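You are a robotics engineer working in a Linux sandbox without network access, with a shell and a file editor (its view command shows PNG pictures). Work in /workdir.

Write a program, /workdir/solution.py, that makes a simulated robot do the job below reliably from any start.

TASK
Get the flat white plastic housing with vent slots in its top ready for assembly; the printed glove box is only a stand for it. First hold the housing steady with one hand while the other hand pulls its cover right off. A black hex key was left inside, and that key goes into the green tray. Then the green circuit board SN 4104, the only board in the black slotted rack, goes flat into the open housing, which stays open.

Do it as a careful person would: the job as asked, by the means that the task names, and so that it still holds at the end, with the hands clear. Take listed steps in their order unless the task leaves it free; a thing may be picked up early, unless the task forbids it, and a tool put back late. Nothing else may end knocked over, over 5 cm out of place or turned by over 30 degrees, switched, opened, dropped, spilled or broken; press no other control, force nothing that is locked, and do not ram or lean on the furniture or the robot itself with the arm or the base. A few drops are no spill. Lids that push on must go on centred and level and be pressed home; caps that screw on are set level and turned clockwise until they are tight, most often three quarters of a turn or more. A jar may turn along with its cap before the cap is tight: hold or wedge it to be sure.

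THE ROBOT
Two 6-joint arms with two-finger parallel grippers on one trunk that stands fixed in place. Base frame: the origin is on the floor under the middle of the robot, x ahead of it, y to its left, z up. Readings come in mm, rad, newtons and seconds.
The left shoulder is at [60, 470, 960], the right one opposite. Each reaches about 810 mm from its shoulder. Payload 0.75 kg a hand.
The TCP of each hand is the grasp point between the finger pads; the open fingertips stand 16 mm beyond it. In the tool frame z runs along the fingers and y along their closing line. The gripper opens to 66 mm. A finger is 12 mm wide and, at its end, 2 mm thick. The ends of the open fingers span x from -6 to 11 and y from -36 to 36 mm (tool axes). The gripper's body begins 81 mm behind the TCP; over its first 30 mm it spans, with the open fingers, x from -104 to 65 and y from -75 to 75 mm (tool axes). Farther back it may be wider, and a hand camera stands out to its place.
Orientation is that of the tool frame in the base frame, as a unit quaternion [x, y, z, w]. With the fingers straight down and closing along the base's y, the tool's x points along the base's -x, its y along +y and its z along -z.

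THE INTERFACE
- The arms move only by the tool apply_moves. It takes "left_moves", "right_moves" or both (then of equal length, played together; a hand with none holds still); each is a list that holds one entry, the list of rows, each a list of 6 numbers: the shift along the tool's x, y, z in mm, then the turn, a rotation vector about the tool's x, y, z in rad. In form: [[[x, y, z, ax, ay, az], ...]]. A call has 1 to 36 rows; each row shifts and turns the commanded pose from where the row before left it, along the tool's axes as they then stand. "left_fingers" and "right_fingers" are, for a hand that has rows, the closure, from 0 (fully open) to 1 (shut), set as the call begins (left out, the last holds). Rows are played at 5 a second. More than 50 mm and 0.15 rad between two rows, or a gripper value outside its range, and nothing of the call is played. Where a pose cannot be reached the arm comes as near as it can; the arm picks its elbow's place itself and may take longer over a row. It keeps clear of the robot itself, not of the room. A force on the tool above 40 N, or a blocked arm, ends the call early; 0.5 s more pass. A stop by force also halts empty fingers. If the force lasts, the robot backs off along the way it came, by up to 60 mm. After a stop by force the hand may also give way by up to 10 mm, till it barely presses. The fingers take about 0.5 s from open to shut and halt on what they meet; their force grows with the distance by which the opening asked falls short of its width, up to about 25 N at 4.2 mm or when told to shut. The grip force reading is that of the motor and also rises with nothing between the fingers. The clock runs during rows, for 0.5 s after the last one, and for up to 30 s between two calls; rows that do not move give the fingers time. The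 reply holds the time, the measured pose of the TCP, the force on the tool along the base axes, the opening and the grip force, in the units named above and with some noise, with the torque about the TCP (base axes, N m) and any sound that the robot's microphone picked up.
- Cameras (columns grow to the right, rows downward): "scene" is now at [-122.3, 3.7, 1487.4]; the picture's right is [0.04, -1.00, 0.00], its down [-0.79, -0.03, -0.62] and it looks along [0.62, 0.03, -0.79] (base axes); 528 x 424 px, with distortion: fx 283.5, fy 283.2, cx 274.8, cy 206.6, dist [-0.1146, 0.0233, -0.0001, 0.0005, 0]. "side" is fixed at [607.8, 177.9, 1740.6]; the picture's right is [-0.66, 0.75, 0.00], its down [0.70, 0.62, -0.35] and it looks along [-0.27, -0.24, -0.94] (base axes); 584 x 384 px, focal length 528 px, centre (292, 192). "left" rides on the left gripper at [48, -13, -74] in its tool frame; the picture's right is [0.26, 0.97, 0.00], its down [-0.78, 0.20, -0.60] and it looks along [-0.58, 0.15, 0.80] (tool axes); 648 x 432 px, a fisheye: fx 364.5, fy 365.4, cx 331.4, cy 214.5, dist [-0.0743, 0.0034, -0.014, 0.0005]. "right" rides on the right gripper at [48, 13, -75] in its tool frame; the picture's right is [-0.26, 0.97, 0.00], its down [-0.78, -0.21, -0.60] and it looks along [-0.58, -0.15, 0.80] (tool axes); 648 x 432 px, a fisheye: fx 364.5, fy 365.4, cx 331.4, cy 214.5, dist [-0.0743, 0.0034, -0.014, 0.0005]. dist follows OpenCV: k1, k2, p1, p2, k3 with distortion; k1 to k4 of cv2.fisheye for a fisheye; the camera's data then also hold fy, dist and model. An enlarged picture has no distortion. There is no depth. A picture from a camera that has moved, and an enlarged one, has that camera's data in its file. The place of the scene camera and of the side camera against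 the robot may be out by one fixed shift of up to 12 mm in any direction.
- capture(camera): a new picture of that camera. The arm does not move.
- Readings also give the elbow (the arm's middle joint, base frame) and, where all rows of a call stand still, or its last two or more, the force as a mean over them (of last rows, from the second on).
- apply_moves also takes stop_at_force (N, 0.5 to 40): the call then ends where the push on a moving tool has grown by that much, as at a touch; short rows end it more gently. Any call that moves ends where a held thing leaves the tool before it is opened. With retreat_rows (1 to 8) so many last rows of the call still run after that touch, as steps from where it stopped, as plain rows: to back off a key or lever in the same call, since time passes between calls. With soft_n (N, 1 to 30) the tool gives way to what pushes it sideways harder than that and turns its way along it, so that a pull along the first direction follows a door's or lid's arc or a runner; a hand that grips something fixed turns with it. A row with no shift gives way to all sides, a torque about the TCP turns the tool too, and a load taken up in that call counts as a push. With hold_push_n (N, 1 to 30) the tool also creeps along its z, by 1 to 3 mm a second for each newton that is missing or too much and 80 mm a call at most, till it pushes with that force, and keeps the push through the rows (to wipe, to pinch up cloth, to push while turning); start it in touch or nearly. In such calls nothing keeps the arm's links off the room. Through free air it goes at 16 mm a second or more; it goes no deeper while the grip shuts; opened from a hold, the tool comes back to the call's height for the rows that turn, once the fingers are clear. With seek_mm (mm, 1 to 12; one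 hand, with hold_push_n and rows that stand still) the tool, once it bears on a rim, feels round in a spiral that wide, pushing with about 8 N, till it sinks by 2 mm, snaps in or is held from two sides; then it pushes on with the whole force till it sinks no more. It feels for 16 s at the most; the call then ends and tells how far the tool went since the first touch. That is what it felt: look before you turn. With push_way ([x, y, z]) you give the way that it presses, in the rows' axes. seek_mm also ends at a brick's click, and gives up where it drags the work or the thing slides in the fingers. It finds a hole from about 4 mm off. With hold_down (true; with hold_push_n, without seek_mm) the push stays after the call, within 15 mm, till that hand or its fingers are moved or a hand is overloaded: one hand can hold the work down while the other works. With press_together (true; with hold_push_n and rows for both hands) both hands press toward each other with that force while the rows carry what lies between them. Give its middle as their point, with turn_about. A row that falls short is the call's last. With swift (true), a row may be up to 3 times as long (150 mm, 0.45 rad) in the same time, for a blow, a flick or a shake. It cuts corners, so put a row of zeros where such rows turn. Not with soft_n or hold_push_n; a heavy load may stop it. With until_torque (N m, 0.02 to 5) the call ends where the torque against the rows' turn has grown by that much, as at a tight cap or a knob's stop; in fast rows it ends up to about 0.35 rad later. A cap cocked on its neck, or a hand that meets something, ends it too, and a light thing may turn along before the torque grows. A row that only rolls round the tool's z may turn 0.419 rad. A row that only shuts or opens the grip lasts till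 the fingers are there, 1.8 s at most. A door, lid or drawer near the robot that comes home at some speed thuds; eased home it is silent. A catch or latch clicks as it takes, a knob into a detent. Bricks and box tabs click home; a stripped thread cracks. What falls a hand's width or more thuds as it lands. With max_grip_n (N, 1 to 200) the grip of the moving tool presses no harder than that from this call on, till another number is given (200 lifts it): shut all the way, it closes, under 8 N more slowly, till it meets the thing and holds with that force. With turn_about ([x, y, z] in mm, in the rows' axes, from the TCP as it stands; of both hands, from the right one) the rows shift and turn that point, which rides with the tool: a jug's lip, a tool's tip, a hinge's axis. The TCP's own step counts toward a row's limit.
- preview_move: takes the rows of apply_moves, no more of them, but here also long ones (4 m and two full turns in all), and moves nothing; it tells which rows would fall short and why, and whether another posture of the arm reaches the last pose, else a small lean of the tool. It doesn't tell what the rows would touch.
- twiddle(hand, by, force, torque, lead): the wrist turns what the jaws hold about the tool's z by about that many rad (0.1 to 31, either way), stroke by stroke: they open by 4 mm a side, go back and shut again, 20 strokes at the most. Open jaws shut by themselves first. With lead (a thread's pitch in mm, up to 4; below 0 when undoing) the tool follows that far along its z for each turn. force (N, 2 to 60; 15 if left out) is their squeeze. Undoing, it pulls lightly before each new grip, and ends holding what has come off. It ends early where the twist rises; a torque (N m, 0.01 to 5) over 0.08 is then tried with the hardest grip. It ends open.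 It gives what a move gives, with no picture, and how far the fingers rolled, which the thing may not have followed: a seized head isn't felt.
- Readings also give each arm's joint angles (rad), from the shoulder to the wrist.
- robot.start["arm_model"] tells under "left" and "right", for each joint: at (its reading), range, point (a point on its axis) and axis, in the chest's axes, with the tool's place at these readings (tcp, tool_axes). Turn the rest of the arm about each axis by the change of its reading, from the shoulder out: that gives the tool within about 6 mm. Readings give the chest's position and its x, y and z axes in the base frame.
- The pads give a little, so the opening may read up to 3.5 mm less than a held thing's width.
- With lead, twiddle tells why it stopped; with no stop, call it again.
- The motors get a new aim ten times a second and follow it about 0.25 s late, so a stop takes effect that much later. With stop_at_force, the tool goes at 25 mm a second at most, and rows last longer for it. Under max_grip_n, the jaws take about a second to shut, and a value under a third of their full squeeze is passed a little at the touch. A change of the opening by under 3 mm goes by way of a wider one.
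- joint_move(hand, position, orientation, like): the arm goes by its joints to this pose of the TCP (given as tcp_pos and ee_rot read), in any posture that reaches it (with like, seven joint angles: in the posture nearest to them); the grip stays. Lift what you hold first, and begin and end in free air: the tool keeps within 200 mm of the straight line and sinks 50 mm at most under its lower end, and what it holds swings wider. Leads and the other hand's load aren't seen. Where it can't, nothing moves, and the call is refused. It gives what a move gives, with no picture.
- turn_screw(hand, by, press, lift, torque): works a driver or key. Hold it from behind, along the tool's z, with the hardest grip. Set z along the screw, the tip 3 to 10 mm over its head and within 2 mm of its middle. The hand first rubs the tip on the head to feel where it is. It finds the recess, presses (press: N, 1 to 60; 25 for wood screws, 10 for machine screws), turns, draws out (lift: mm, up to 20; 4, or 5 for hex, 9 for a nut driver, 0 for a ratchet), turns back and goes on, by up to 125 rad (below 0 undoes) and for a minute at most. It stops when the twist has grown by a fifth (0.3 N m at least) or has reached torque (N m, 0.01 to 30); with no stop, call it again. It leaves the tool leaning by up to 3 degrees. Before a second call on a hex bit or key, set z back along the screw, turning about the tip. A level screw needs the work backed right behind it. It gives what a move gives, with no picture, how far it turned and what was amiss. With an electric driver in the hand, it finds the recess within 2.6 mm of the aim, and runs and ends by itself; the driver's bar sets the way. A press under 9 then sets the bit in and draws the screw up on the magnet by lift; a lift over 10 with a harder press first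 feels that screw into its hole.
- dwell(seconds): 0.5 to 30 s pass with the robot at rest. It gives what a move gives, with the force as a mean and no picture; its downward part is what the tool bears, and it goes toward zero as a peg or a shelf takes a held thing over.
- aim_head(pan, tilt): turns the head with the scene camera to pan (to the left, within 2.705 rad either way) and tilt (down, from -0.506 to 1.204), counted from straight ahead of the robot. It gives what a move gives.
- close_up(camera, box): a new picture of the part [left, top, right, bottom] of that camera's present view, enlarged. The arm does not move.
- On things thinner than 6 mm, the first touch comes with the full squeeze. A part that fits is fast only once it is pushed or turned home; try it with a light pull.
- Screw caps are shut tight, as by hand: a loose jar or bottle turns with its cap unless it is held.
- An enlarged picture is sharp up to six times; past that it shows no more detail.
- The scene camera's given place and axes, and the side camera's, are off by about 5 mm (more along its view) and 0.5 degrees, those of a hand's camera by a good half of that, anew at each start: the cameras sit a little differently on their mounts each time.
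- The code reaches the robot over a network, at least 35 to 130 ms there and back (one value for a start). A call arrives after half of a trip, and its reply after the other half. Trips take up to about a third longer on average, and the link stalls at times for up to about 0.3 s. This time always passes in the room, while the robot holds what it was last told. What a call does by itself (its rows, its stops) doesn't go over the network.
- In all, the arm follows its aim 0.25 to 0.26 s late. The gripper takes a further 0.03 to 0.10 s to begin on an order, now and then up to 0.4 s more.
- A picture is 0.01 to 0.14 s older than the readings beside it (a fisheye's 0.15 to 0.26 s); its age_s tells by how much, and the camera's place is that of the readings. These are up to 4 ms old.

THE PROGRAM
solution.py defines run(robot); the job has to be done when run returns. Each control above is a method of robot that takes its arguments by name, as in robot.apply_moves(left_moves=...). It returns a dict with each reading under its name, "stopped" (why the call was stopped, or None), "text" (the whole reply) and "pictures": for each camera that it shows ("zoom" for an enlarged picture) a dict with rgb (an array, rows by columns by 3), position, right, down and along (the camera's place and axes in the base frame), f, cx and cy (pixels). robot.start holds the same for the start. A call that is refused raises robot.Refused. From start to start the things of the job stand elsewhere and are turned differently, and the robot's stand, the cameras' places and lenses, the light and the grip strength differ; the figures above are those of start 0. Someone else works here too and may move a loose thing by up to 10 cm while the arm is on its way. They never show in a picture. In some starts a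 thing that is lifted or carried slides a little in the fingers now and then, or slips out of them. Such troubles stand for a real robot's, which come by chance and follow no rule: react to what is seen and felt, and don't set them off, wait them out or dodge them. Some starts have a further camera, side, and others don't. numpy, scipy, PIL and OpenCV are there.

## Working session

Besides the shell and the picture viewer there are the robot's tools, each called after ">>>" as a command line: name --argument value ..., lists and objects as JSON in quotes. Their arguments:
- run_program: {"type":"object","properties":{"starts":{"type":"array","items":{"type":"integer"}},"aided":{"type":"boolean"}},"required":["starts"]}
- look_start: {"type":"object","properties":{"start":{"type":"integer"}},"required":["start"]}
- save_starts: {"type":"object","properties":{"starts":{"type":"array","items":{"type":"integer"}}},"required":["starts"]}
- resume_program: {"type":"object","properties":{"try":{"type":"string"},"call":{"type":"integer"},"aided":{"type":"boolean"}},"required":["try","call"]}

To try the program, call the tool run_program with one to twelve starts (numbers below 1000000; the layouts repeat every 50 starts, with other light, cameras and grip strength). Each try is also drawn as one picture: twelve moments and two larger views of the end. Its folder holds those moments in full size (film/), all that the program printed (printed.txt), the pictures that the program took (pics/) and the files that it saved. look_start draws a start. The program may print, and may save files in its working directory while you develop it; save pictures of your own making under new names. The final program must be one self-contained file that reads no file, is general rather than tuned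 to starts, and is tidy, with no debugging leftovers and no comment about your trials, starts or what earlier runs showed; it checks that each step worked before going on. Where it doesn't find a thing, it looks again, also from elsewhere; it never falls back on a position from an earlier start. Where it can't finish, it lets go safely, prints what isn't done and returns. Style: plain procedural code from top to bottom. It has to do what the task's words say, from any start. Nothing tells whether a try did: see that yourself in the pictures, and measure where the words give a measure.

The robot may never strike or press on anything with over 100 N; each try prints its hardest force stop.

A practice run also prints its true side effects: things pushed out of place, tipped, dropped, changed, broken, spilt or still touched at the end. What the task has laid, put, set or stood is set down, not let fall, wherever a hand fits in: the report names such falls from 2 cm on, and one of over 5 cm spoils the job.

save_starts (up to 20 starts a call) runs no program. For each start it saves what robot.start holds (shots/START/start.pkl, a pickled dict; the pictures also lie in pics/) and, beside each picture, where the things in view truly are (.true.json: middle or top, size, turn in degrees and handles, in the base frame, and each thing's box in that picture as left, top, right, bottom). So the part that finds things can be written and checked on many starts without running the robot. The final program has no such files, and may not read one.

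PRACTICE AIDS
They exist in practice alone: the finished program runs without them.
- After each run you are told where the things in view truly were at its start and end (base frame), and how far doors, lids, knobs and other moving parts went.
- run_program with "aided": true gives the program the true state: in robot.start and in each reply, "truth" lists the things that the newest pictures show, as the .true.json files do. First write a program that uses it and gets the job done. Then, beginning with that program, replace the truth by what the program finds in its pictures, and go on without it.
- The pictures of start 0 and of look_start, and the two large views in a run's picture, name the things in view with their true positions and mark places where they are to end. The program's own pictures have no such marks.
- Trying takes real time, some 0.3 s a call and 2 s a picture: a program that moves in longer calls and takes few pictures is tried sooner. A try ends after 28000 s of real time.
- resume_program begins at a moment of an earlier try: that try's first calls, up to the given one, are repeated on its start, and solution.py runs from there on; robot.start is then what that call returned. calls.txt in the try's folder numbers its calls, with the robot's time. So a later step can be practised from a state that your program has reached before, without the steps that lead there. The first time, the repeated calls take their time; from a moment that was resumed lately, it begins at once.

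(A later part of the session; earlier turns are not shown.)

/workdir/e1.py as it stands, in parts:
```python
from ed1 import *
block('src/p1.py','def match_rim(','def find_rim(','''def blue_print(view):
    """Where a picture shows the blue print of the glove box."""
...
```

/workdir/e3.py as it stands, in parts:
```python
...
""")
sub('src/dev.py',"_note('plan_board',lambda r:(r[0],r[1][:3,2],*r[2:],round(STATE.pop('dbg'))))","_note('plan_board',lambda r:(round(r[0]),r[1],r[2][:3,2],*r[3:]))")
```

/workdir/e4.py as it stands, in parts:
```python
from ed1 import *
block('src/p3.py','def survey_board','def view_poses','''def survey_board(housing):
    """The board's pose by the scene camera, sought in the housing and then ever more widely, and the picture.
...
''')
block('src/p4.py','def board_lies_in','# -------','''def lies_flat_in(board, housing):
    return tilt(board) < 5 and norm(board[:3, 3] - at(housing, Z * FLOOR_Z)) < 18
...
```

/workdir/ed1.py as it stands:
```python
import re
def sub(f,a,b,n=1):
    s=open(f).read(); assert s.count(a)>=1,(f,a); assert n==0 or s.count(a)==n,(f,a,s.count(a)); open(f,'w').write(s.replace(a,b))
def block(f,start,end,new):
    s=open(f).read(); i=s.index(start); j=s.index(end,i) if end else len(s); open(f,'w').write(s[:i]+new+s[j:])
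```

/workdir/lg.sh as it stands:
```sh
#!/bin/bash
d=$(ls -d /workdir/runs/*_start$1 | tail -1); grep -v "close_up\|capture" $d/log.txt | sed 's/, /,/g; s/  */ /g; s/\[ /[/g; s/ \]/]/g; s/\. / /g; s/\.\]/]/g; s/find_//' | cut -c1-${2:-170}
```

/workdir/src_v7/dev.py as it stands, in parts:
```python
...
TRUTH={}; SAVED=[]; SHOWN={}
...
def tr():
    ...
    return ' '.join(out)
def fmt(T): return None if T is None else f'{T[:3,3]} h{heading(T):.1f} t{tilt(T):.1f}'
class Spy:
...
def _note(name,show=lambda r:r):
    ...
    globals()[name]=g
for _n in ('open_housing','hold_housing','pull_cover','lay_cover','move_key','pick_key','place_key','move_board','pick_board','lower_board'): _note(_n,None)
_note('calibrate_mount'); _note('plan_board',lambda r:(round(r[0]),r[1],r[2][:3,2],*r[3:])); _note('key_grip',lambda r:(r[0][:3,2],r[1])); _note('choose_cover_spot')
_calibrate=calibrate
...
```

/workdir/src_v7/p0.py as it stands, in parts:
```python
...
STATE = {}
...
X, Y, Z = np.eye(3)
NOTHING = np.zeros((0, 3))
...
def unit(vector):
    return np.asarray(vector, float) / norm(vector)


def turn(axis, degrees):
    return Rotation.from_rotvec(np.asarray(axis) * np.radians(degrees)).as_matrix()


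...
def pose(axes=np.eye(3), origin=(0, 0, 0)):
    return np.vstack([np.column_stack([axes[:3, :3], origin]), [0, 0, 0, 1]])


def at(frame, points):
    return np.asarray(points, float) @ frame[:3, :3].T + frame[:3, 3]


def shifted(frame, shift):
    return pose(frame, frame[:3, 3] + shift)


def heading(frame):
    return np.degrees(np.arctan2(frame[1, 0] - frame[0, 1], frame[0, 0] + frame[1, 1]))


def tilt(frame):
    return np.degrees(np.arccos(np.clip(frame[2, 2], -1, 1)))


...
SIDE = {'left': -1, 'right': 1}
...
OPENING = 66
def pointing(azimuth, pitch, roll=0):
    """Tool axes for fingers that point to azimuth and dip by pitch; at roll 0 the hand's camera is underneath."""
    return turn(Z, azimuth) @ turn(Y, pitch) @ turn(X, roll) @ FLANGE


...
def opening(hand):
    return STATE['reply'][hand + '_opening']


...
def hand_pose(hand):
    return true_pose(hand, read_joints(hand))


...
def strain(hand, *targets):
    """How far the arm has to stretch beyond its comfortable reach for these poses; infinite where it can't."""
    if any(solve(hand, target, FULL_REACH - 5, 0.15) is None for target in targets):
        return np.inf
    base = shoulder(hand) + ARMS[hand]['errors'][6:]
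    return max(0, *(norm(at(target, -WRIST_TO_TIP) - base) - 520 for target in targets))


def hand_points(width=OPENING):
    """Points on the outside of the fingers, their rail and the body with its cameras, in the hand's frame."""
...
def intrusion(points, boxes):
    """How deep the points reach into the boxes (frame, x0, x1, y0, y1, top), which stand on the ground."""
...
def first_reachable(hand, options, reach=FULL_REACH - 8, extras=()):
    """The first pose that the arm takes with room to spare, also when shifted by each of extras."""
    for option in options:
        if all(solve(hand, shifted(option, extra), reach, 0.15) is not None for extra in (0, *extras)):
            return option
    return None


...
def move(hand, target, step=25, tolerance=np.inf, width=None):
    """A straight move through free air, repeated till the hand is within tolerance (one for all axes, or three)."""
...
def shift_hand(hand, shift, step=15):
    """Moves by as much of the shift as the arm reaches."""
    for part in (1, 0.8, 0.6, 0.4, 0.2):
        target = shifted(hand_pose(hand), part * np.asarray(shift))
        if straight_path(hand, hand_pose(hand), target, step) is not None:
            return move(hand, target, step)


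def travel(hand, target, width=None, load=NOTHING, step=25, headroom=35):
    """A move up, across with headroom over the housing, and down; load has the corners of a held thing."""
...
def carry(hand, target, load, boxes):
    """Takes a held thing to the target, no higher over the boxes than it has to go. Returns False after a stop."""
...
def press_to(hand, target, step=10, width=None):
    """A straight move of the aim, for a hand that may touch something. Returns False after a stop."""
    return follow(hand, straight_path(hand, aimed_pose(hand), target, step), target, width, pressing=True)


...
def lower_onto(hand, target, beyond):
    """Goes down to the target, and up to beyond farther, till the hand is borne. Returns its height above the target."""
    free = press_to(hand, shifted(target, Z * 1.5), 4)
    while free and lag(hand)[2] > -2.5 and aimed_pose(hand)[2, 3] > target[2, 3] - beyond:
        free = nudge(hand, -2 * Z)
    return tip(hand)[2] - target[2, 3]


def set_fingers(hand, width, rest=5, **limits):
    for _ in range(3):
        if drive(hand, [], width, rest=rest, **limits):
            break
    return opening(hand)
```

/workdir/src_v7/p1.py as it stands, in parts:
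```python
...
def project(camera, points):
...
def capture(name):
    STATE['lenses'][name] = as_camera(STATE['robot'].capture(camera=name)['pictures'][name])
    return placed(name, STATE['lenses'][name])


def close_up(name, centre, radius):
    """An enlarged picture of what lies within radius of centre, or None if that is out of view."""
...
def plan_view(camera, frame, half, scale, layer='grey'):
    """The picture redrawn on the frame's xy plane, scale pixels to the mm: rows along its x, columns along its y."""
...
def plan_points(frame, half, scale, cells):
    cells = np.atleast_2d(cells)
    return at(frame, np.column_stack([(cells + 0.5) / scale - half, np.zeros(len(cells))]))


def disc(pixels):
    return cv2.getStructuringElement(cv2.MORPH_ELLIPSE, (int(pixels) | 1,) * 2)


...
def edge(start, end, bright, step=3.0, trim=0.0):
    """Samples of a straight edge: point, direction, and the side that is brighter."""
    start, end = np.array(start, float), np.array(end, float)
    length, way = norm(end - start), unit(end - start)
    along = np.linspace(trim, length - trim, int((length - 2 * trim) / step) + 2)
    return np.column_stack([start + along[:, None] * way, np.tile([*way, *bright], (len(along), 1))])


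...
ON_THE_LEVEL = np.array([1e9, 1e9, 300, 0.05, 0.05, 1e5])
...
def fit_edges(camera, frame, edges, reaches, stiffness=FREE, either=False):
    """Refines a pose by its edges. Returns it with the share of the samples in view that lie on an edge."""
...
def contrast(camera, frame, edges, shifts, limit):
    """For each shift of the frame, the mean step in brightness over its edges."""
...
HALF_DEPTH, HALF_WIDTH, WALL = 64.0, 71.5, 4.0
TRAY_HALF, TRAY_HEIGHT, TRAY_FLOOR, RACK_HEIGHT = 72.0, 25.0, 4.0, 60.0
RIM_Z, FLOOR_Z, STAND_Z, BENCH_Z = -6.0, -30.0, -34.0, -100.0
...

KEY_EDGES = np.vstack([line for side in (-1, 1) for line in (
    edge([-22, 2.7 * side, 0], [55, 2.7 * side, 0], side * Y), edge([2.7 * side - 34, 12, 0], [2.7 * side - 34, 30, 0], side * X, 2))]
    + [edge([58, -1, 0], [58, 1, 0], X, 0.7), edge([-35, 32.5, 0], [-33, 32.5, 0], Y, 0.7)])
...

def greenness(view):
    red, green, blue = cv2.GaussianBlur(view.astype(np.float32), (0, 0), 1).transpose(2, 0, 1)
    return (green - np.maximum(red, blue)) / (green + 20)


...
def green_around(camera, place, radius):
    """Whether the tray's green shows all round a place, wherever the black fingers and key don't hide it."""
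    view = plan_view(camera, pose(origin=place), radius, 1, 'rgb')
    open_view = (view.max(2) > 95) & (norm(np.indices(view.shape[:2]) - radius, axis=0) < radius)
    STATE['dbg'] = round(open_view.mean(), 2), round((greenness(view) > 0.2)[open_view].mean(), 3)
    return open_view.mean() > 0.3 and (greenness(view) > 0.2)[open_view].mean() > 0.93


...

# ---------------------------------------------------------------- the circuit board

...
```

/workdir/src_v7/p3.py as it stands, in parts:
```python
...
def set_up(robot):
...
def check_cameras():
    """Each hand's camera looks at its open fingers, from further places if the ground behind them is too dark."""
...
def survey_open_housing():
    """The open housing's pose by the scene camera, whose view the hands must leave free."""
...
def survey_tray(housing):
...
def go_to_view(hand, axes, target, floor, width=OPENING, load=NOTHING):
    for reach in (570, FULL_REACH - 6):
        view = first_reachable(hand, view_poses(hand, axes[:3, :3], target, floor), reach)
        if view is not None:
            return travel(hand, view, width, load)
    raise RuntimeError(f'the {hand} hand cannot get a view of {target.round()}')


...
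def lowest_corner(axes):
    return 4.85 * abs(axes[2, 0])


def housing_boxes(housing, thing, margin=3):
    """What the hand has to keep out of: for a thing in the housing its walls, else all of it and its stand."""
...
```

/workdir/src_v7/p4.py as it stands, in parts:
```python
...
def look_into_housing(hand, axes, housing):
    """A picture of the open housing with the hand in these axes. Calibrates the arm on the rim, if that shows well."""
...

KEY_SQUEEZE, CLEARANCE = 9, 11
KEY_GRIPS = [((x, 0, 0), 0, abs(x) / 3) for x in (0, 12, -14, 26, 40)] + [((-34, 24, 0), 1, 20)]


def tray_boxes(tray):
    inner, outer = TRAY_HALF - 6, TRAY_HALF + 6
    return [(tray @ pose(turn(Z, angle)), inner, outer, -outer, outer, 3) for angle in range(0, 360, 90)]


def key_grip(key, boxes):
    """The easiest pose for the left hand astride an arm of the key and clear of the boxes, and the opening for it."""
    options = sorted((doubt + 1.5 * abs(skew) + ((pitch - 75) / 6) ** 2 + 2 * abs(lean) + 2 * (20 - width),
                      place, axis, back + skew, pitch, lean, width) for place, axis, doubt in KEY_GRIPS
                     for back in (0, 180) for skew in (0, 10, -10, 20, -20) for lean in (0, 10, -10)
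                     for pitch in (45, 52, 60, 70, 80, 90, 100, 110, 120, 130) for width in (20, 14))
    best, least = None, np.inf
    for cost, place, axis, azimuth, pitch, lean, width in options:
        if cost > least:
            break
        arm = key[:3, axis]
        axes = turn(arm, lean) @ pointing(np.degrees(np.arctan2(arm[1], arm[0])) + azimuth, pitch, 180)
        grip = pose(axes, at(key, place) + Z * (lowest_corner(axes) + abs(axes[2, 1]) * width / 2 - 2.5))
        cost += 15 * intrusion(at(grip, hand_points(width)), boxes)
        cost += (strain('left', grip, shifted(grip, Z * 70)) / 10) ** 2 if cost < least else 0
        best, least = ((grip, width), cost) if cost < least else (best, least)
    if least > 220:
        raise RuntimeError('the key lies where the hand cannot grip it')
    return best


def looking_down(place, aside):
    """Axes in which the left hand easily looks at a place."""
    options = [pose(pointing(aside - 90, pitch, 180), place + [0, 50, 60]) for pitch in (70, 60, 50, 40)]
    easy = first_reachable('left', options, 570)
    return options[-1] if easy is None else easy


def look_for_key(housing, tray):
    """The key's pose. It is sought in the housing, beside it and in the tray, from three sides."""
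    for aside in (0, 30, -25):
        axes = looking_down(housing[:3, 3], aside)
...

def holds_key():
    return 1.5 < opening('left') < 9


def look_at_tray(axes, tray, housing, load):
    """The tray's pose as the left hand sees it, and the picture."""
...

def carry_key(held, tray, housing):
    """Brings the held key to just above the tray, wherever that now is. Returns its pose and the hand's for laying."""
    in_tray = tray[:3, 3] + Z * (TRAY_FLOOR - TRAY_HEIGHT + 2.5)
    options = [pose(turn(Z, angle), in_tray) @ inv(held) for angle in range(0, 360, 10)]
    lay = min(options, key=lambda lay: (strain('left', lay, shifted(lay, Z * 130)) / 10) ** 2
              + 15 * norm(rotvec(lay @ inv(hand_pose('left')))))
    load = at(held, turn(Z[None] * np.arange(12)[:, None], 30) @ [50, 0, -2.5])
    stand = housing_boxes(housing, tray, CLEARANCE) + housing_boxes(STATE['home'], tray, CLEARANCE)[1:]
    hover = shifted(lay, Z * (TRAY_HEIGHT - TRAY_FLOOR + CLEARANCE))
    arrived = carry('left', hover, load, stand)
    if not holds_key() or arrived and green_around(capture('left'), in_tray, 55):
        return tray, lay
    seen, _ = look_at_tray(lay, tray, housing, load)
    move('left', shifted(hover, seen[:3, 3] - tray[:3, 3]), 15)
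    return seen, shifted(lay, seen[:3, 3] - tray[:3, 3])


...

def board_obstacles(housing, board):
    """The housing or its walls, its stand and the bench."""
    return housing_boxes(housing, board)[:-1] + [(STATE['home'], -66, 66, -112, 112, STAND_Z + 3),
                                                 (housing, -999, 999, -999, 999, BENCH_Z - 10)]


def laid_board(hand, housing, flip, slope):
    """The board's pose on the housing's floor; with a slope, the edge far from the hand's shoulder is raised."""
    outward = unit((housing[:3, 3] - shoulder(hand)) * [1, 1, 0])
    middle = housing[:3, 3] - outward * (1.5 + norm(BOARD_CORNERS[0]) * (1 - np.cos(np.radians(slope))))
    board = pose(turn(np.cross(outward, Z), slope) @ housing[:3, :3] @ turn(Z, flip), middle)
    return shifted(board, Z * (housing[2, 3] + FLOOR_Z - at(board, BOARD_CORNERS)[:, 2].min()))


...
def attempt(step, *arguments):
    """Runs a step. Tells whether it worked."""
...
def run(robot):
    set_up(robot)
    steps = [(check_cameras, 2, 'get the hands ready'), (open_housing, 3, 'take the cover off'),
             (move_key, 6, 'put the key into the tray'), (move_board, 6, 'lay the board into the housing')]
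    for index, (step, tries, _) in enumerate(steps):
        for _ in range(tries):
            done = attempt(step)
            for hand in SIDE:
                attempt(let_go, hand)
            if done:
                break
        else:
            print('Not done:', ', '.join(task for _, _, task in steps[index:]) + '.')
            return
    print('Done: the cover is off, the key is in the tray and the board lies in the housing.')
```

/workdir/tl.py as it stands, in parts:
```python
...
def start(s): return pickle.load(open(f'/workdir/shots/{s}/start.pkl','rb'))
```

```bash
cd /workdir && cat > e5.py <<'E'
from ed1 import *
block('src/p1.py','KEY_EDGES =','def greenness','''KEY_EDGES = np.vstack([edge([-22, 2.7 * side, 0], [55, 2.7 * side, 0], side * Y) for side in (-1, 1)]
                      + [edge([x - 34, 12, 0], [x - 34, 30, 0], np.sign(x) * X, 2) for x in (-2.7, 2.7)]
                      + [edge([58, -1, 0], [58, 1, 0], X, 0.7), edge([-35, 32.5, 0], [-33, 32.5, 0], Y, 0.7)])
KEY_LINES = np.array([[[x, y, 0] for x in range(-20, 55, 5)] for y in (0, -8, 8)])
KEY_MARKS = np.array([[56.7, 0, 0], [-28, -1.6, 0], [-34, 31.2, 0]])
KEY_MIDDLE = np.array([10.5, 15, 0])


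def fit_key(camera, guess):
    """The key's pose within some mm of the guess, at the same height and lean, or None."""
    if camera is None:
        return None
    shifts = np.array(list(product(range(-8, 9), range(-8, 9), [0.0])))
    key = shifted(guess, shifts[contrast(camera, guess, KEY_EDGES, shifts, 40).argmax()])
    camera = dict(camera, grey=camera['rgb'].max(2).astype(np.float32))
    key, share = fit_edges(camera, key, KEY_EDGES, (4, 3, 2, 1.5), ON_THE_LEVEL)
    body, *sides = (np.median(map_coordinates(camera['grey'], project(camera, at(key, line)).T[::-1], order=1))
                    for line in KEY_LINES)
    STATE['dbg'] = round(share, 2), round(float(body)), round(float(min(sides)))
    return key if share > 0.4 and min(sides) > 1.3 * body + 10 else None


def key_shapes(camera, plane, within):
    """Each dark L-shape in the picture: the end of its long arm, its bend and its other end, as seen on the plane."""
    if camera is None:
        return
    half, scale = within + 60, 2
    view = cv2.GaussianBlur(plan_view(camera, plane, half, scale, 'rgb').max(2).astype(np.float32), (0, 0), 1)
    ground = cv2.morphologyEx(view, cv2.MORPH_CLOSE, disc(14 * scale))
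    _, labels, stats, _ = cv2.connectedComponentsWithStats((view < 0.65 * ground).astype(np.uint8))
    for label in np.flatnonzero((stats[:, 4] > 250 * scale ** 2) & (stats[:, 4] < 1500 * scale ** 2)):
        points = plan_points(pose(), half, scale, np.argwhere(labels == label))
        bands = []
        for angle in range(180):
            aside = points @ turn(Z, angle) @ Y
            counts = np.convolve(np.bincount((2 * (aside - aside.min())).astype(int)), np.ones(14), 'same')
            bands.append((counts.max(), angle, aside.min() + counts.argmax() / 2))
        _, angle, middle = max(bands)
        along, aside, _ = (points @ turn(Z, angle)).T
        arm = np.abs(aside - middle) < 5
        if np.abs(points.mean(0)).max() < within and 50 < np.ptp(along[arm]) < 130 and 0.5 < arm.mean() < 0.97:
            ways = along * np.sign(along[arm].mean() - along.mean()), aside * np.sign(aside.mean() - aside[arm].mean())
            long_end, short_end = (points[way > way.max() - 2.5].mean(0) for way in ways)
            bulge = norm(np.cross(points - long_end, unit(short_end - long_end)), axis=1)
            yield at(plane, [long_end, points[bulge > bulge.max() - 1].mean(0), short_end])


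def key_at_marks(camera, marks):
    """The pose of a key with its ends and bend at the marks, or None where they or the picture don't fit one.

    The origin is on the long arm beside the centre of mass, and x runs to that arm's end.
    """
    axes = Rotation.align_vectors(marks - marks.mean(0), KEY_MARKS - KEY_MARKS.mean(0))[0].as_matrix()
    key = pose(axes, marks.mean(0) - axes @ KEY_MARKS.mean(0))
    return fit_key(camera, key) if norm(at(key, KEY_MARKS) - marks, axis=1).max() < 9 else None


def find_key(camera, floor, within):
    """The pose of a key that lies flat on the floor, or None."""
    keys = (key_at_marks(camera, marks) for marks in key_shapes(camera, shifted(floor, Z * 2.5), within))
    return next((key for key in keys if key is not None), None)


def find_fallen_key(camera, other, plane, within):
    """The pose of a key at any height and lean, by where the lines of sight of two pictures cross, or None."""
    for shapes in product(key_shapes(camera, plane, within), key_shapes(other, plane, within)):
        eyes = np.array([camera['pose'][:3, 3], other['pose'][:3, 3]])
        marks = np.array([eyes[0] + rays[0] * np.linalg.lstsq(rays.T, eyes[1] - eyes[0], rcond=None)[0][0]
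                          for rays in np.stack(shapes, 1) - eyes])
        print('      marks', marks.ravel())
        if np.ptp(marks[:, 2]) < 8:
            marks[:, 2] = marks[:, 2].mean()
        key = key_at_marks(camera, marks)
        if key is not None:
            return key
    return None


''')
block('src/p4.py','KEY_SQUEEZE, CLEARANCE','def holds_key','''KEY_SQUEEZE, CLEARANCE = 9, 11
KEY_PLACES = [((x, 0, 0), 0, abs(x) / 3) for x in (0, 12, -14, 26, 40)] + [((-34, 24, 0), 1, 20)]
KEY_GRIPS = sorted((doubt + 1.5 * abs(skew) + ((pitch - 75) / 6) ** 2 + 2 * abs(lean) + 2 * (20 - width),
                    place, axis, back + skew, pitch, lean, width) for place, axis, doubt in KEY_PLACES
                   for back in (0, 180) for skew in (0, 10, -10, 20, -20) for lean in (0, 10, -10)
                   for pitch in (49, 52, 60, 70, 80, 90, 100, 110, 120, 128) for width in (20, 14))
TURNING_GRIPS = sorted((40 - x + 3 * (pitch - 51), (x, 0, 0), 0, 180, pitch, 0, 20)
                       for x in (26, 33, 40) for pitch in (51, 54, 57))
FREE_SIDE = unit([-0.2, 1, 0])


def tray_boxes(tray, margin=3):
    inner, outer = TRAY_HALF - 3 - margin, TRAY_HALF + 3 + margin
    return [(tray @ pose(turn(Z, angle)), inner, outer, -outer, outer, margin) for angle in range(0, 360, 90)]


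def key_grip(key, boxes, options):
    """The easiest pose for the left hand astride an arm of the key and clear of the boxes: cost, pose and opening."""
    best = (np.inf, None, None)
    for cost, place, axis, azimuth, pitch, lean, width in options:
        if cost > best[0]:
            break
        arm = key[:3, axis]
        axes = turn(arm, lean) @ pointing(np.degrees(np.arctan2(arm[1], arm[0])) + azimuth, pitch, 180)
        grip = pose(axes, at(key, place) + Z * (lowest_corner(axes) + abs(axes[2, 1]) * width / 2 - 2.5))
        cost += 15 * intrusion(at(grip, hand_points(width)), boxes)
        cost += (strain('left', grip, shifted(grip, Z * 70)) / 10) ** 2 if cost < best[0] else 0
        best = (cost, grip, width) if cost < best[0] else best
    return best


def looking_down(place, aside):
    """Axes in which the left hand easily looks at a place."""
    options = [pose(pointing(aside - 90, pitch, 180), place + [0, 50, 60]) for pitch in (70, 60, 50, 40)]
    easy = first_reachable('left', options, 570)
    return options[-1] if easy is None else easy


def look_from_two_places(place, aside):
    """The pose of a key near the place, however it lies, or None."""
    axes = pointing(aside - 90, 55, 180)
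    go_to_view('left', axes, place + axes @ [70, 15, 0], STATE['top'] + 20)
    camera = close_up('left', place, 130)
    shift_hand('left', turn(Z, aside) @ [-38, 38, 0])
    return find_fallen_key(camera, close_up('left', place, 130), pose(origin=place), 90)


def look_for_key(housing, tray):
    """The key's pose. It is sought in the housing, beside it and in the tray, from three sides."""
    for aside in (0, 30, -25):
        camera = look_into_housing('left', looking_down(housing[:3, 3], aside), housing)
        key = None if 'key_face' in STATE else find_key(camera, shifted(housing, Z * FLOOR_Z), HALF_WIDTH - 10)
        for place in np.linspace(housing[:3, 3], tray[:3, 3], 4) - 20 * Z:
            key = look_from_two_places(place, aside) if key is None else key
        if key is not None:
            STATE.setdefault('key_face', key[2, 2])
            return key
    raise RuntimeError('the key is not in sight')


def upside_down(key):
    return key[2, 2] * STATE['key_face'] < 0


def pick_key(key, grip, width):
    """Lifts the key in a light grip, after a look from close by. Tells whether the hand holds it."""
    travel('left', shifted(grip, Z * 45), OPENING)
    seen = fit_key(close_up('left', key[:3, 3], 70), key)
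    if seen is None:
        return False
    grip = seen @ inv(key) @ grip
    move('left', shifted(grip, Z * 34), width=width)
    move('left', shifted(grip, Z * 14), 8, 2)
    if lower_onto('left', grip, 10) < 10:
        move('left', hand_pose('left'))
        set_fingers('left', 0, 7, max_grip_n=KEY_SQUEEZE)
    shift_hand('left', Z * (RIM_Z - FLOOR_Z + CLEARANCE - 2), 6)
    return holds_key()


''')
block('src/p4.py','def carry_key','# ---------------------------------------------------------------- the circuit board','''def tray_floor(tray):
    return shifted(tray, Z * (TRAY_FLOOR - TRAY_HEIGHT))


def key_laying(key, grip, tray, housing):
    """The hand's easiest pose for laying the key in the tray; one that is to be turned over should point outward."""
    middle = [*at(key, KEY_MIDDLE)[:2], grip[2, 3] - lowest_corner(grip)]
    boxes = obstacles(housing, tray, CLEARANCE) + tray_boxes(tray)
    options = []
    for angle in range(-180, 180, 10):
        lay = pose(turn(Z, angle), tray_floor(tray)[:3, 3]) @ shifted(grip, np.negative(middle))
        cost = (strain('left', lay, shifted(lay, Z * 130)) / 10) ** 2 + 15 * intrusion(at(lay, hand_points(18)), boxes)
        options.append((cost + abs(angle) / 4 - 80 * upside_down(key) * (turn(Z, angle) @ key[:3, 0] @ FREE_SIDE), lay))
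    return min(options, key=lambda option: option[0])[1]


def carry_key(key, grip, tray, housing):
    """Brings the held key to just above the tray, wherever that now is. Returns its pose and the hand's for laying."""
    lay = key_laying(key, grip, tray, housing)
    lowest = [*at(key, KEY_MIDDLE)[:2], at(key, KEY_MARKS)[:, 2].min() - 2.5]
    load = at(inv(grip), lowest + turn(Z[None] * np.arange(12)[:, None], 30) @ X * 50)
    stand = housing_boxes(housing, tray, CLEARANCE) + housing_boxes(STATE['home'], tray, CLEARANCE)[1:]
    hover = shifted(lay, Z * (TRAY_HEIGHT - TRAY_FLOOR + CLEARANCE))
    arrived = carry('left', hover, load, stand + tray_boxes(tray, CLEARANCE - 1))
    if not holds_key() or arrived and green_around(capture('left'), tray_floor(tray)[:3, 3], 55):
        return tray, lay
    seen, _ = look_at_tray(lay, tray, housing, load)
    move('left', shifted(hover, seen[:3, 3] - tray[:3, 3]), 15)
    return seen, shifted(lay, seen[:3, 3] - tray[:3, 3])


def release_key():
    STATE['key_fell'] = not holds_key()
    shift_hand('left', Z)
    set_fingers('left', 18)
    shift_hand('left', Z * 60, 10)
    set_fingers('left', OPENING, 2)


def place_key(key, grip, tray, housing):
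    """Sets the held key down in the middle of the tray. Tells whether it then shows there as it should lie."""
    tray, lay = carry_key(key, grip, tray, housing)
    if holds_key():
        move('left', shifted(lay, Z * 14), 6, 5)
    if not holds_key():
        return False
    lower_onto('left', lay, 14)
    release_key()
    tray, camera = look_at_tray(lay, tray, housing, NOTHING)
    return key_is_laid(find_key(camera, tray_floor(tray), 60), tray)


def turning_poses(held, tray, azimuth):
    """The way of the hand, rolled half round, that stands the key on its short arm and lets it tip on backward."""
    axes = pointing(azimuth, 17) @ held[:3, :3]
    steepest, length = np.degrees(np.arcsin(axes[2, 0])), (inv(held)[:3, 3] - KEY_MARKS[2])[0]
    foot = at(pose(turn(Z, azimuth), tray_floor(tray)[:3, 3]), [44, 0, 2.5]) - axes[:, 1] * KEY_MIDDLE[1]
    return [pose(pointing(azimuth, pitch), foot - turn(Z, azimuth) @ turn(Y, slope) @ X * length)
            for slope, pitch in ((steepest, 17), (steepest - 15, 22), (steepest - 32, 35), (20, 52), (7, 62))]


def turn_key_over(key, grip, tray):
    """Lays the held key in the tray on its other face."""
    held = inv(grip) @ key
    ways = [turning_poses(held, tray, azimuth) for azimuth in (-90, -75, -105, -60)]
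    standing, *sinking = min(ways, key=lambda way: strain('left', shifted(way[0], Z * 100), *way))
    travel('left', shifted(standing, Z * 30), load=at(held, KEY_MARKS), step=15)
    move('left', shifted(standing, Z * 6), 6, 3)
    for frame in sinking:
        press_to('left', frame, 5)
    release_key()


def key_is_laid(key, tray):
    return (key is not None and not STATE['key_fell'] and not upside_down(key)
            and np.abs(at(inv(tray) @ key, KEY_MARKS)[:, :2]).max() < TRAY_HALF)


def move_key():
    """Takes the key to the tray from wherever it lies. Tells whether it is there.

    A key that fell into the tray is set down anew, and one that fell on its other face is turned back.
    """
    housing = survey_open_housing()
    tray = survey_tray(housing)
    key = look_for_key(housing, tray)
    if key_is_laid(key, tray):
        return True
    boxes = obstacles(housing, key, -3) + tray_boxes(tray)
    cost, grip, width = key_grip(key, boxes, TURNING_GRIPS)
    turning = upside_down(key) and abs(key[2, 2]) > 0.99 and key[:3, 0] @ FREE_SIDE > 0.6 and cost < 80
    if not turning:
        cost, grip, width = key_grip(key, boxes, KEY_GRIPS)
    if cost > 250:
        raise RuntimeError('the key lies where the hand cannot grip it')
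    if not pick_key(key, grip, width):
        return False
    STATE['key_fell'] = True
    if turning:
        turn_key_over(key, grip, tray)
    return not turning and place_key(key, grip, tray, housing)


''')
block('src/p4.py','def board_obstacles','def laid_board','')
sub('src/p4.py','board_obstacles(housing, board)','obstacles(housing, board, 3)')
sub('src/p4.py','(move_key, 6,','(move_key, 9,')
open('src/p3.py','a').write('''

def obstacles(housing, thing, over_stand):
    """The housing or its walls, its stand with a margin over it, and the bench."""
    return housing_boxes(housing, thing)[:-1] + [(STATE['home'], -66, 66, -112, 112, STAND_Z + over_stand),
                                                 (housing, -999, 999, -999, 999, BENCH_Z - 10)]
''')
sub('src/dev.py',"_note('key_grip',lambda r:(r[0][:3,2],r[1]))","_note('key_grip',lambda r:r[1] is not None and (round(r[0]),r[1][:3,2],r[2]))")
sub('src/dev.py',"'place_key',","'place_key','turn_key_over',")
sub('src/dev.py',"def fmt(T): return None if T is None else f'{T[:3,3]} h{heading(T):.1f} t{tilt(T):.1f}'","def fmt(T): return None if T is None else f'{T[:3,3]} h{np.degrees(np.arctan2(T[1,0],T[0,0])):.1f} t{tilt(T):.1f}'")
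E
python3 e5.py && ./mk.sh exp.py && cat > an37.py <<'E'
from sv import *
import glob
np.set_printoptions(precision=1,suppress=True,linewidth=200)
M=[]
for d in sorted(glob.glob('runs/03[2-6]*')):
    L=load(d[5:]); o=[]
    for e in L:
        if e['tag']=='find_key' and e['seen'] is not None and len(e['args'])==2:
            sh=list(key_shapes(e['cam'],shifted(e['args'][0],Z*2.5),e['args'][1]))
            r=find_key(e['cam'],*e['args'])
            if r is None: o.append('NO%d'%len(sh)); continue
            m=min((at(inv(r),s) for s in sh),key=lambda m:norm(m-KEY_MARKS)); M.append(m)
            o.append(f"{norm((r-e['seen'])[:3,3]):.1f}/{STATE.pop('dbg')[0]}")
    print(d[5:],*o[:6],end='; ')
M=np.array(M); print(); print(np.median(M,0),M.std(0))
E
python3 an37.py
```

```text
032_start51 0.0/0.9 0.0/1.0; 032_start68 0.0/0.94 0.0/0.99; 032_start72 0.0/0.9 0.0/1.0; 032_start79 0.0/0.9; 032_start82 0.0/0.9 0.0/1.0; 032_start87 0.0/0.95 0.0/0.95; 032_start94 0.0/0.92; 032_start98 0.0/0.95 0.0/0.99; 033_start12 0.0/0.95 0.0/0.98; 033_start25 0.0/0.92 0.0/0.88; 033_start42 0.0/0.95 0.0/0.9; 033_start51 0.0/0.95 0.0/1.0; 033_start7 0.0/0.93 0.0/0.96; 033_start79 0.0/0.95 0.0/0.99; 033_start94 0.0/0.92 0.0/0.99; 033_start98 0.0/0.95 0.0/0.99; 034_start1; 034_start20; 034_start22; 034_start37; 034_start48; 034_start9; 035_start15; 035_start20; 035_start22; 035_start33; 035_start44; 035_start9; 036_start105 0.0/0.92 0.0/0.98; 036_start108 0.0/0.93 0.0/0.95; 036_start109 0.0/0.95 0.0/0.98; 036_start110 0.0/0.95 0.0/1.0; 036_start111 0.0/0.95 0.0/0.98; 036_start113 0.0/0.95 0.0/0.8 0.0/0.8 0.0/0.77 0.0/0.78 0.0/0.78; 036_start115 0.0/0.92 0.0/0.98; 036_start116 0.0/0.94 0.0/0.78 0.0/0.99; 036_start117 0.0/0.95 0.0/0.9; 036_start119 0.0/0.95 0.0/0.93; 036_start120 0.0/0.92 0.0/0.96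; 036_start121 0.0/0.9 0.0/0.96; 
[[ 57.1   0.1   0. ]
 [-29.2  -1.5   0. ]
 [-33.8  32.1   0. ]] [[1.4 0.2 0. ]
 [0.4 0.3 0. ]
 [0.7 1.6 0. ]]
```

```bash
cd /workdir && python3 - <<'E'
from ed1 import *
sub('src/p1.py','[[56.7, 0, 0], [-28, -1.6, 0], [-34, 31.2, 0]]','[[57, 0, 0], [-29.2, -1.5, 0], [-34, 32, 0]]')
E
cat > src/exp4.py <<'E'

PLAN=['drop','flip','drop','drop']
_place_key=place_key
def place_key(key, grip, tray, housing):
    if not STATE.get('todrop'): return _place_key(key, grip, tray, housing)
    STATE['todrop']=False; rng=STATE['rng']
    y=rng.choice([50,62,75,90,105,120,tray[1,3]-housing[1,3]-72,tray[1,3]-housing[1,3]-95])
    part=y/(tray[1,3]-housing[1,3]); p=(1-part)*housing[:3,3]+part*tray[:3,3]+[rng.uniform(-15,15),0,0]
    p[2]=STATE['top']+(7 if y<125 else -25 if y<165 else -55)
    middle=at(key,KEY_MIDDLE); now=np.degrees(np.arctan2(grip[1,2],grip[0,2]))
    t=pose(turn(Z,-90-now+rng.uniform(-35,35)),p)@shifted(grip,-middle)
    travel('left',t,load=at(inv(grip)@key,KEY_MARKS),headroom=9)
    set_fingers('left',20); shift_hand('left',Z*40); capture('left'); print('Trouble? DROP',round(y),tr())
    STATE['dropped']=True
    return False
def run(robot):
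    set_up(robot); STATE['rng']=np.random.default_rng(int(abs(robot.start['left_tcp_pos'][0])*1000))
    check_cameras()
    for _ in range(2):
        done=attempt(open_housing)
        for hand in SIDE: attempt(let_go,hand)
        if done: break
    for what in PLAN:
        if what=='drop': STATE.update(todrop=True,key_fell=True)
        else: STATE['key_face']*=-1
        for n in range(7):
            done=attempt(move_key)
            for hand in SIDE: attempt(let_go,hand)
            if done: break
        k=TRUTH['hex key']
        print('Done' if done else 'Not done',what,n+1,k['centre'],k['tilt'],STATE.get('key_face'))
        if not done: return
E
./mk.sh exp4.py
```

```text
(no output)
```

>>> run_program --starts '[23,24,27,30]' --aided true

```text
start 23: the program ran to its end; ended at 827 s after 567 calls; force stops 0; side effects: hex key tipped; picture: runs/037_start23/film.png
truly, at the start (base frame, mm): board housing middle [340.0, 50.0, 880.0], turned -90.0 degrees; green pass tray top [338.0, 277.0, 804.0], turned 123.0 degrees; circuit board middle [359.0, -220.0, 868.0], turned -90.0 degrees; near housing well top [340.0, 50.0, 870.0], turned -90.0 degrees; housing cover middle [340.0, 50.0, 897.0], turned -90.0 degrees; board rack middle [340.0, -220.0, 830.0], turned -90.0 degrees; box of nitrile gloves middle [340.0, 50.0, 833.0], turned -90.0 degrees; parts tray middle [532.0, 80.0, 811.0], turned -90.0 degrees; pass tray middle [338.0, 277.0, 812.0], turned 123.0 degrees; radio module middle [532.0, 175.0, 819.0], turned -2.0 degrees; firmware button middle [585.0, -345.0, 833.0], slid to -0.0 (shut 0.0, open 4.0); belt direction switch middle [578.0, 350.0, 886.0], turned to -25.0 degrees (shut -25.0, open 25.0);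 belt stop button middle [590.0, 410.0, 868.0], slid to -0.0 (shut 0.0, open 4.0)
truly, at the end (base frame, mm): board housing middle [338.0, 44.0, 880.0], turned -90.0 degrees; hex key middle [310.0, 263.0, 806.0], turned -43.0 degrees; green pass tray top [315.0, 257.0, 804.0], turned 122.0 degrees; circuit board middle [359.0, -220.0, 868.0], turned -90.0 degrees; near housing well top [338.0, 44.0, 870.0], turned -90.0 degrees; housing cover middle [386.0, 531.0, 803.0], turned -60.0 degrees; pass tray middle [315.0, 257.0, 812.0], turned 122.0 degrees
truly, parts that move: firmware button slides from 0 (shut) to 4 (open) mm: -0 at the start, -0 to -0 on the way, -0 at the end; belt direction switch turns from -25 (shut) to 25 (open) degrees: -25 at the start, -25 to -25 on the way, -25 at the end; belt stop button slides from 0 (shut) to 4 (open) mm: -0 at the start, -0 to -0 on the way, -0 at the end; main switch turns from 0 (shut) to 90 (open) degrees: 90 at the start, 90 to 90 on the way, 90 at the end; belt start button slides from 0 (shut) to 4 (open) mm: -0 at the start, -0 to -0 on the way, -0 at the end; reset button slides from 0 (shut) to 4 (open) mm: -0 at the start, -0 to -0 on the way, -0 at the end; belt speed dial turns from 0 (shut) to 180 (open) degrees: 90 at the start, 90 to 90 on the way, 90 at the end; shuttle switch turns from -25 (shut) to 25 (open) degrees: -25 at the start, -25 to -25 on the way, -25 at the end
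Trouble? DROP 164
Not done drop 7 [310.0, 263.0, 806.0] 180 -0.999999999999653

start 24: the program ran to its end; ended at 971 s after 579 calls; force stops 0; side effects: hex key tipped; picture: runs/037_start24/film.png
truly, at the start (base frame, mm): board housing middle [440.0, -4.0, 880.0], turned -90.0 degrees; green pass tray top [429.0, 322.0, 804.0], turned -127.0 degrees; circuit board middle [458.0, -274.0, 868.0], turned -90.0 degrees; near housing well top [440.0, -4.0, 870.0], turned -90.0 degrees; housing cover middle [440.0, -4.0, 897.0], turned -90.0 degrees; box of nitrile gloves middle [440.0, -4.0, 833.0], turned -90.0 degrees; board rack middle [440.0, -274.0, 830.0], turned -90.0 degrees; pass tray middle [429.0, 322.0, 812.0], turned -127.0 degrees; firmware button middle [635.0, -295.0, 833.0], slid to -0.0 (shut 0.0, open 4.0); parts tray middle [632.0, 26.0, 811.0], turned -90.0 degrees; radio module middle [632.0, 121.0, 819.0], turned -2.0 degrees; belt direction switch middle [628.0, 400.0, 886.0], turned to -25.0 degrees (shut -25.0, open 25.0)
truly, at the end (base frame, mm): board housing middle [441.0, -11.0, 880.0], turned -90.0 degrees; hex key middle [444.0, 306.0, 806.0], turned 127.0 degrees; green pass tray top [439.0, 310.0, 804.0], turned -130.0 degrees; circuit board middle [458.0, -274.0, 868.0], turned -90.0 degrees; near housing well top [441.0, -11.0, 870.0], turned -90.0 degrees; housing cover middle [423.0, 598.0, 803.0], turned -75.0 degrees
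truly, parts that move: firmware button slides from 0 (shut) to 4 (open) mm: -0 at the start, -0 to -0 on the way, -0 at the end; belt direction switch turns from -25 (shut) to 25 (open) degrees: -25 at the start, -25 to -25 on the way, -25 at the end; shuttle switch turns from -25 (shut) to 25 (open) degrees: -25 at the start, -25 to -25 on the way, -25 at the end; belt stop button slides from 0 (shut) to 4 (open) mm: -0 at the start, -0 to -0 on the way, -0 at the end; reset button slides from 0 (shut) to 4 (open) mm: -0 at the start, -0 to -0 on the way, -0 at the end; belt start button slides from 0 (shut) to 4 (open) mm: -0 at the start, -0 to -0 on the way, -0 at the end; main switch turns from 0 (shut) to 90 (open) degrees: 90 at the start, 90 to 90 on the way, 90 at the end; kitchen scale tare button slides from 0 (shut) to 2 (open) mm: -0 at the start, -0 to -0 on the way, -0 at the end
Trouble? DROP 120
Done drop 4 [436.0, 312.0, 806.0] 0 -0.9999999999985474
Done flip 3 [441.0, 314.0, 806.0] 180 0.9999999999985474
Trouble? DROP 260
Done drop 2 [450.0, 322.0, 806.0] 180 0.9999999999985474
Trouble? DROP 75
Done drop 2 [444.0, 306.0, 806.0] 180 0.9999999999985474

start 27: the program ran to its end; ended at 470 s after 233 calls; force stops 0; side effects: none; picture: runs/037_start27/film.png
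truly, at the start (base frame, mm): board housing middle [359.0, 50.0, 880.0], turned -90.0 degrees; green pass tray top [364.0, 295.0, 804.0], turned 13.0 degrees; circuit board middle [377.0, -220.0, 868.0], turned -90.0 degrees; near housing well top [359.0, 50.0, 870.0], turned -90.0 degrees; housing cover middle [359.0, 50.0, 897.0], turned -90.0 degrees; box of nitrile gloves middle [359.0, 50.0, 833.0], turned -90.0 degrees; board rack middle [359.0, -220.0, 830.0], turned -90.0 degrees; pass tray middle [364.0, 295.0, 812.0], turned 13.0 degrees; radio module middle [551.0, 175.0, 819.0], turned -2.0 degrees; parts tray middle [551.0, 80.0, 811.0], turned -90.0 degrees; belt direction switch middle [628.0, 350.0, 886.0], turned to -25.0 degrees (shut -25.0, open 25.0)
truly, at the end (base frame, mm): board housing middle [357.0, 48.0, 880.0], turned -89.0 degrees; hex key middle [322.0, 47.0, 872.0], turned -84.0 degrees; green pass tray top [364.0, 295.0, 804.0], turned 13.0 degrees; circuit board middle [377.0, -220.0, 868.0], turned -90.0 degrees; near housing well top [357.0, 48.0, 870.0], turned -89.0 degrees; housing cover middle [423.0, 542.0, 803.0], turned -61.0 degrees; pass tray middle [364.0, 295.0, 812.0], turned 13.0 degrees
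truly, parts that move: belt direction switch turns from -25 (shut) to 25 (open) degrees: -25 at the start, -25 to -25 on the way, -25 at the end; belt stop button slides from 0 (shut) to 4 (open) mm: -0 at the start, -0 to -0 on the way, -0 at the end; shuttle switch turns from -25 (shut) to 25 (open) degrees: -25 at the start, -25 to -25 on the way, -25 at the end; belt start button slides from 0 (shut) to 4 (open) mm: -0 at the start, -0 to -0 on the way, -0 at the end; reset button slides from 0 (shut) to 4 (open) mm: -0 at the start, -0 to -0 on the way, -0 at the end; firmware button slides from 0 (shut) to 4 (open) mm: -0 at the start, -0 to -0 on the way, -0 at the end; main switch turns from 0 (shut) to 90 (open) degrees: 90 at the start, 90 to 90 on the way, 90 at the end; belt speed dial turns from 0 (shut) to 180 (open) degrees: 90 at the start, 90 to 90 on the way, 90 at the end
Not done drop 7 [322.0, 47.0, 872.0] 0 -0.9999999999990576

start 30: the program ran to its end; ended at 998 s after 681 calls; force stops 0; side effects: hex key tipped; picture: runs/037_start30/film.png
truly, at the start (base frame, mm): board housing middle [440.0, 49.0, 880.0], turned -90.0 degrees; green pass tray top [408.0, 267.0, 804.0], turned -15.0 degrees; circuit board middle [459.0, -221.0, 868.0], turned -90.0 degrees; near housing well top [440.0, 49.0, 870.0], turned -90.0 degrees; housing cover middle [440.0, 49.0, 897.0], turned -90.0 degrees; board rack middle [440.0, -221.0, 830.0], turned -90.0 degrees; box of nitrile gloves middle [440.0, 49.0, 833.0], turned -90.0 degrees; pass tray middle [408.0, 267.0, 812.0], turned -15.0 degrees; belt direction switch middle [628.0, 300.0, 886.0], turned to -25.0 degrees (shut -25.0, open 25.0); radio module middle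 [632.0, 174.0, 819.0], turned -2.0 degrees; parts tray middle [632.0, 79.0, 811.0], turned -90.0 degrees; belt stop button middle [640.0, 360.0, 868.0], slid to -0.0 (shut 0.0, open 4.0); shuttle switch middle [703.0, 300.0, 886.0], turned to -25.0 degrees (shut -25.0, open 25.0)
truly, at the end (base frame, mm): board housing middle [440.0, 43.0, 880.0], turned -90.0 degrees; hex key middle [476.0, 163.0, 815.0], turned 176.0 degrees; green pass tray top [403.0, 282.0, 804.0], turned -14.0 degrees; circuit board middle [459.0, -221.0, 868.0], turned -90.0 degrees; near housing well top [440.0, 43.0, 870.0], turned -90.0 degrees; housing cover middle [421.0, 525.0, 803.0], turned -78.0 degrees
truly, parts that move: belt direction switch turns from -25 (shut) to 25 (open) degrees: -25 at the start, -25 to -25 on the way, -25 at the end; belt stop button slides from 0 (shut) to 4 (open) mm: -0 at the start, -0 to -0 on the way, -0 at the end; shuttle switch turns from -25 (shut) to 25 (open) degrees: -25 at the start, -25 to -25 on the way, -25 at the end; belt start button slides from 0 (shut) to 4 (open) mm: -0 at the start, -0 to -0 on the way, -0 at the end; belt speed dial turns from 0 (shut) to 180 (open) degrees: 90 at the start, 90 to 90 on the way, 90 at the end; main switch turns from 0 (shut) to 90 (open) degrees: 90 at the start, 90 to 90 on the way, 90 at the end; emergency stop button slides from 0 (shut) to 8 (open) mm: 0 at the start, 0 to 0 on the way, 0 at the end; reset button slides from 0 (shut) to 4 (open) mm: -0 at the start, -0 to -0 on the way, -0 at the end
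Trouble? DROP 90
Trouble: the left hand has lost what it held.
Done drop 6 [412.0, 274.0, 806.0] 0 -0.9999999999977117
Trouble: the left hand has lost what it held.
Done flip 2 [415.0, 237.0, 817.0] 138 0.9999999999977117
Trouble? DROP 75
Not done drop 7 [476.0, 163.0, 815.0] 54 0.9999999999977117
```

```bash
cd /workdir && ./lg.sh 27 150 | sed -n '/== move_key/,$p' | head -48
```

```text
== move_key
 13 rim [356.5 54.3 909.7] h1.1 t0.0 6.4 
 14 tray [364.7 303.5 822.2] h13.3 t0.0 (167,161,26294) 
#112 185s l n41 [362 77 996] lag[0.6 -0.4 -3.4] d501 F19 op65.9 
 15 rim_close_by [356.1 54.8 907.6] h1.8 t0.2 15.8 
 = calibrate left [-0.4 0.5 -2] [-0.1 0.2 0.7] -> [-0.8 -0.5 -0.1 3.1 0.9 1.8] [2.7 10.3 6.1]
 16 fit_key [307 41.1 882.2] h96.8 t180.0 (0.86,76,142) 
 17 key [307 41.1 882.2] h96.8 t180.0 
 = key_grip (198,array([0.1,-0.5,-0.8]),20)
 = key_grip (41,array([0.4,-0.1,-0.9]),20)
== pick_key
#115 200s l n59 [336 9 956] lag[-0.7 1 -3.4] d519 F13 op65.9 
#116 202s l n2 [335 9 930] lag[-0.1 1.4 -2.4] d511 F9 op65.9 
 18 fit_key None (0.5,65,61) 
#118 203s l n1 [333 8 959] lag[1.5 0.7 -6.5] d519 F10 op65.9 
#119 209s l n24 [231 559 1120] lag[-0.6 1.3 0.3] d415 F13 op65.9 
== move_key
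 19 rim [356.9 54.7 909.7] h1.2 t0.0 6.6 
 20 tray [364.8 303.5 822.2] h13.3 t0.0 (167,161,26301) 
#127 224s l n41 [362 76 992] lag[1 1.2 0.6] d500 F18 op65.9 
 21 rim_close_by [356.8 54.4 909.8] h1.4 t0.1 15.5 
 = calibrate left [-0.1 -0.3 0.1] [-0.1 -0.1 0.1] -> [-0.8 -0.5 -0.1 3.1 0.9 1.8] [3.1 10.4 6.4]
#129 227s l n3 [350 44 1024] lag[-1.4 -0 -5] d481 F21 op65.9 
#131 229s l n4 [313 81 1027] lag[-1.5 1.8 -2.7] d437 F16 op65.9 
 marks [301.2 102.9 897.4 308.1 12 881.8 341.8 11.5 881.5]
 22 fit_key [307.1 42 887.2] h94.2 t170.3 (0.86,91,151) 
 23 fallen_key [307.1 42 887.2] h94.2 t170.3 
 = key_grip (161,array([0 ,-0.6,-0.8]),20)
 = key_grip (41,array([0.4,-0.1,-0.9]),20)
== pick_key
#134 244s l n58 [334 11 951] lag[-0.1 -0.6 1.4] d515 F21 op65.9 
#135 245s l n1 [334 10 929] lag[-0.8 -0 -1.7] d506 F10 op65.9 
 24 fit_key None (0.49,56,43) 
#137 246s l n1 [334 10 951] lag[0.8 0.3 1.7] d515 F9 op65.9 
#138 252s l n24 [232 559 1118] lag[-2.2 0.8 2.1] d414 F13 op65.9 
== move_key
 25 rim [356.9 54.6 909.7] h1.1 t0.0 6.3 
 26 tray [364.7 303.4 822.2] h13.3 t0.0 (167,160,26263) 
#146 268s l n41 [364 77 991] lag[-0.3 -0.5 1.9] d499 F17 op65.9 
 27 rim_close_by [356.8 54.8 909.3] h1.3 t0.0 16.0 
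 = calibrate left [-0.2 0.1 -0.4] [-0 -0 0.2] -> [-0.8 -0.5 -0.1 3.1 0.9 1.7] [3.6 10.3 7]
#148 270s l n3 [348 44 1022] lag[0.5 0.5 -3.3] d479 F21 op65.9 
#150 272s l n4 [310 81 1024] lag[-0.2 0.7 -1.6] d435 F18 op65.9 
 marks [300.3 103.4 893.5 307 11.7 881.9 340.9 9.9 879.4]
 28 fit_key [306.2 40.5 885.8] h94.6 t172.1 (0.9,80,139) 
 29 fallen_key [306.2 40.5 885.8] h94.6 t172.1 
 = key_grip (184,array([0.1,-0.6,-0.8]),20)
 = key_grip (42,array([0.2,-0.2,-1]),20)
```

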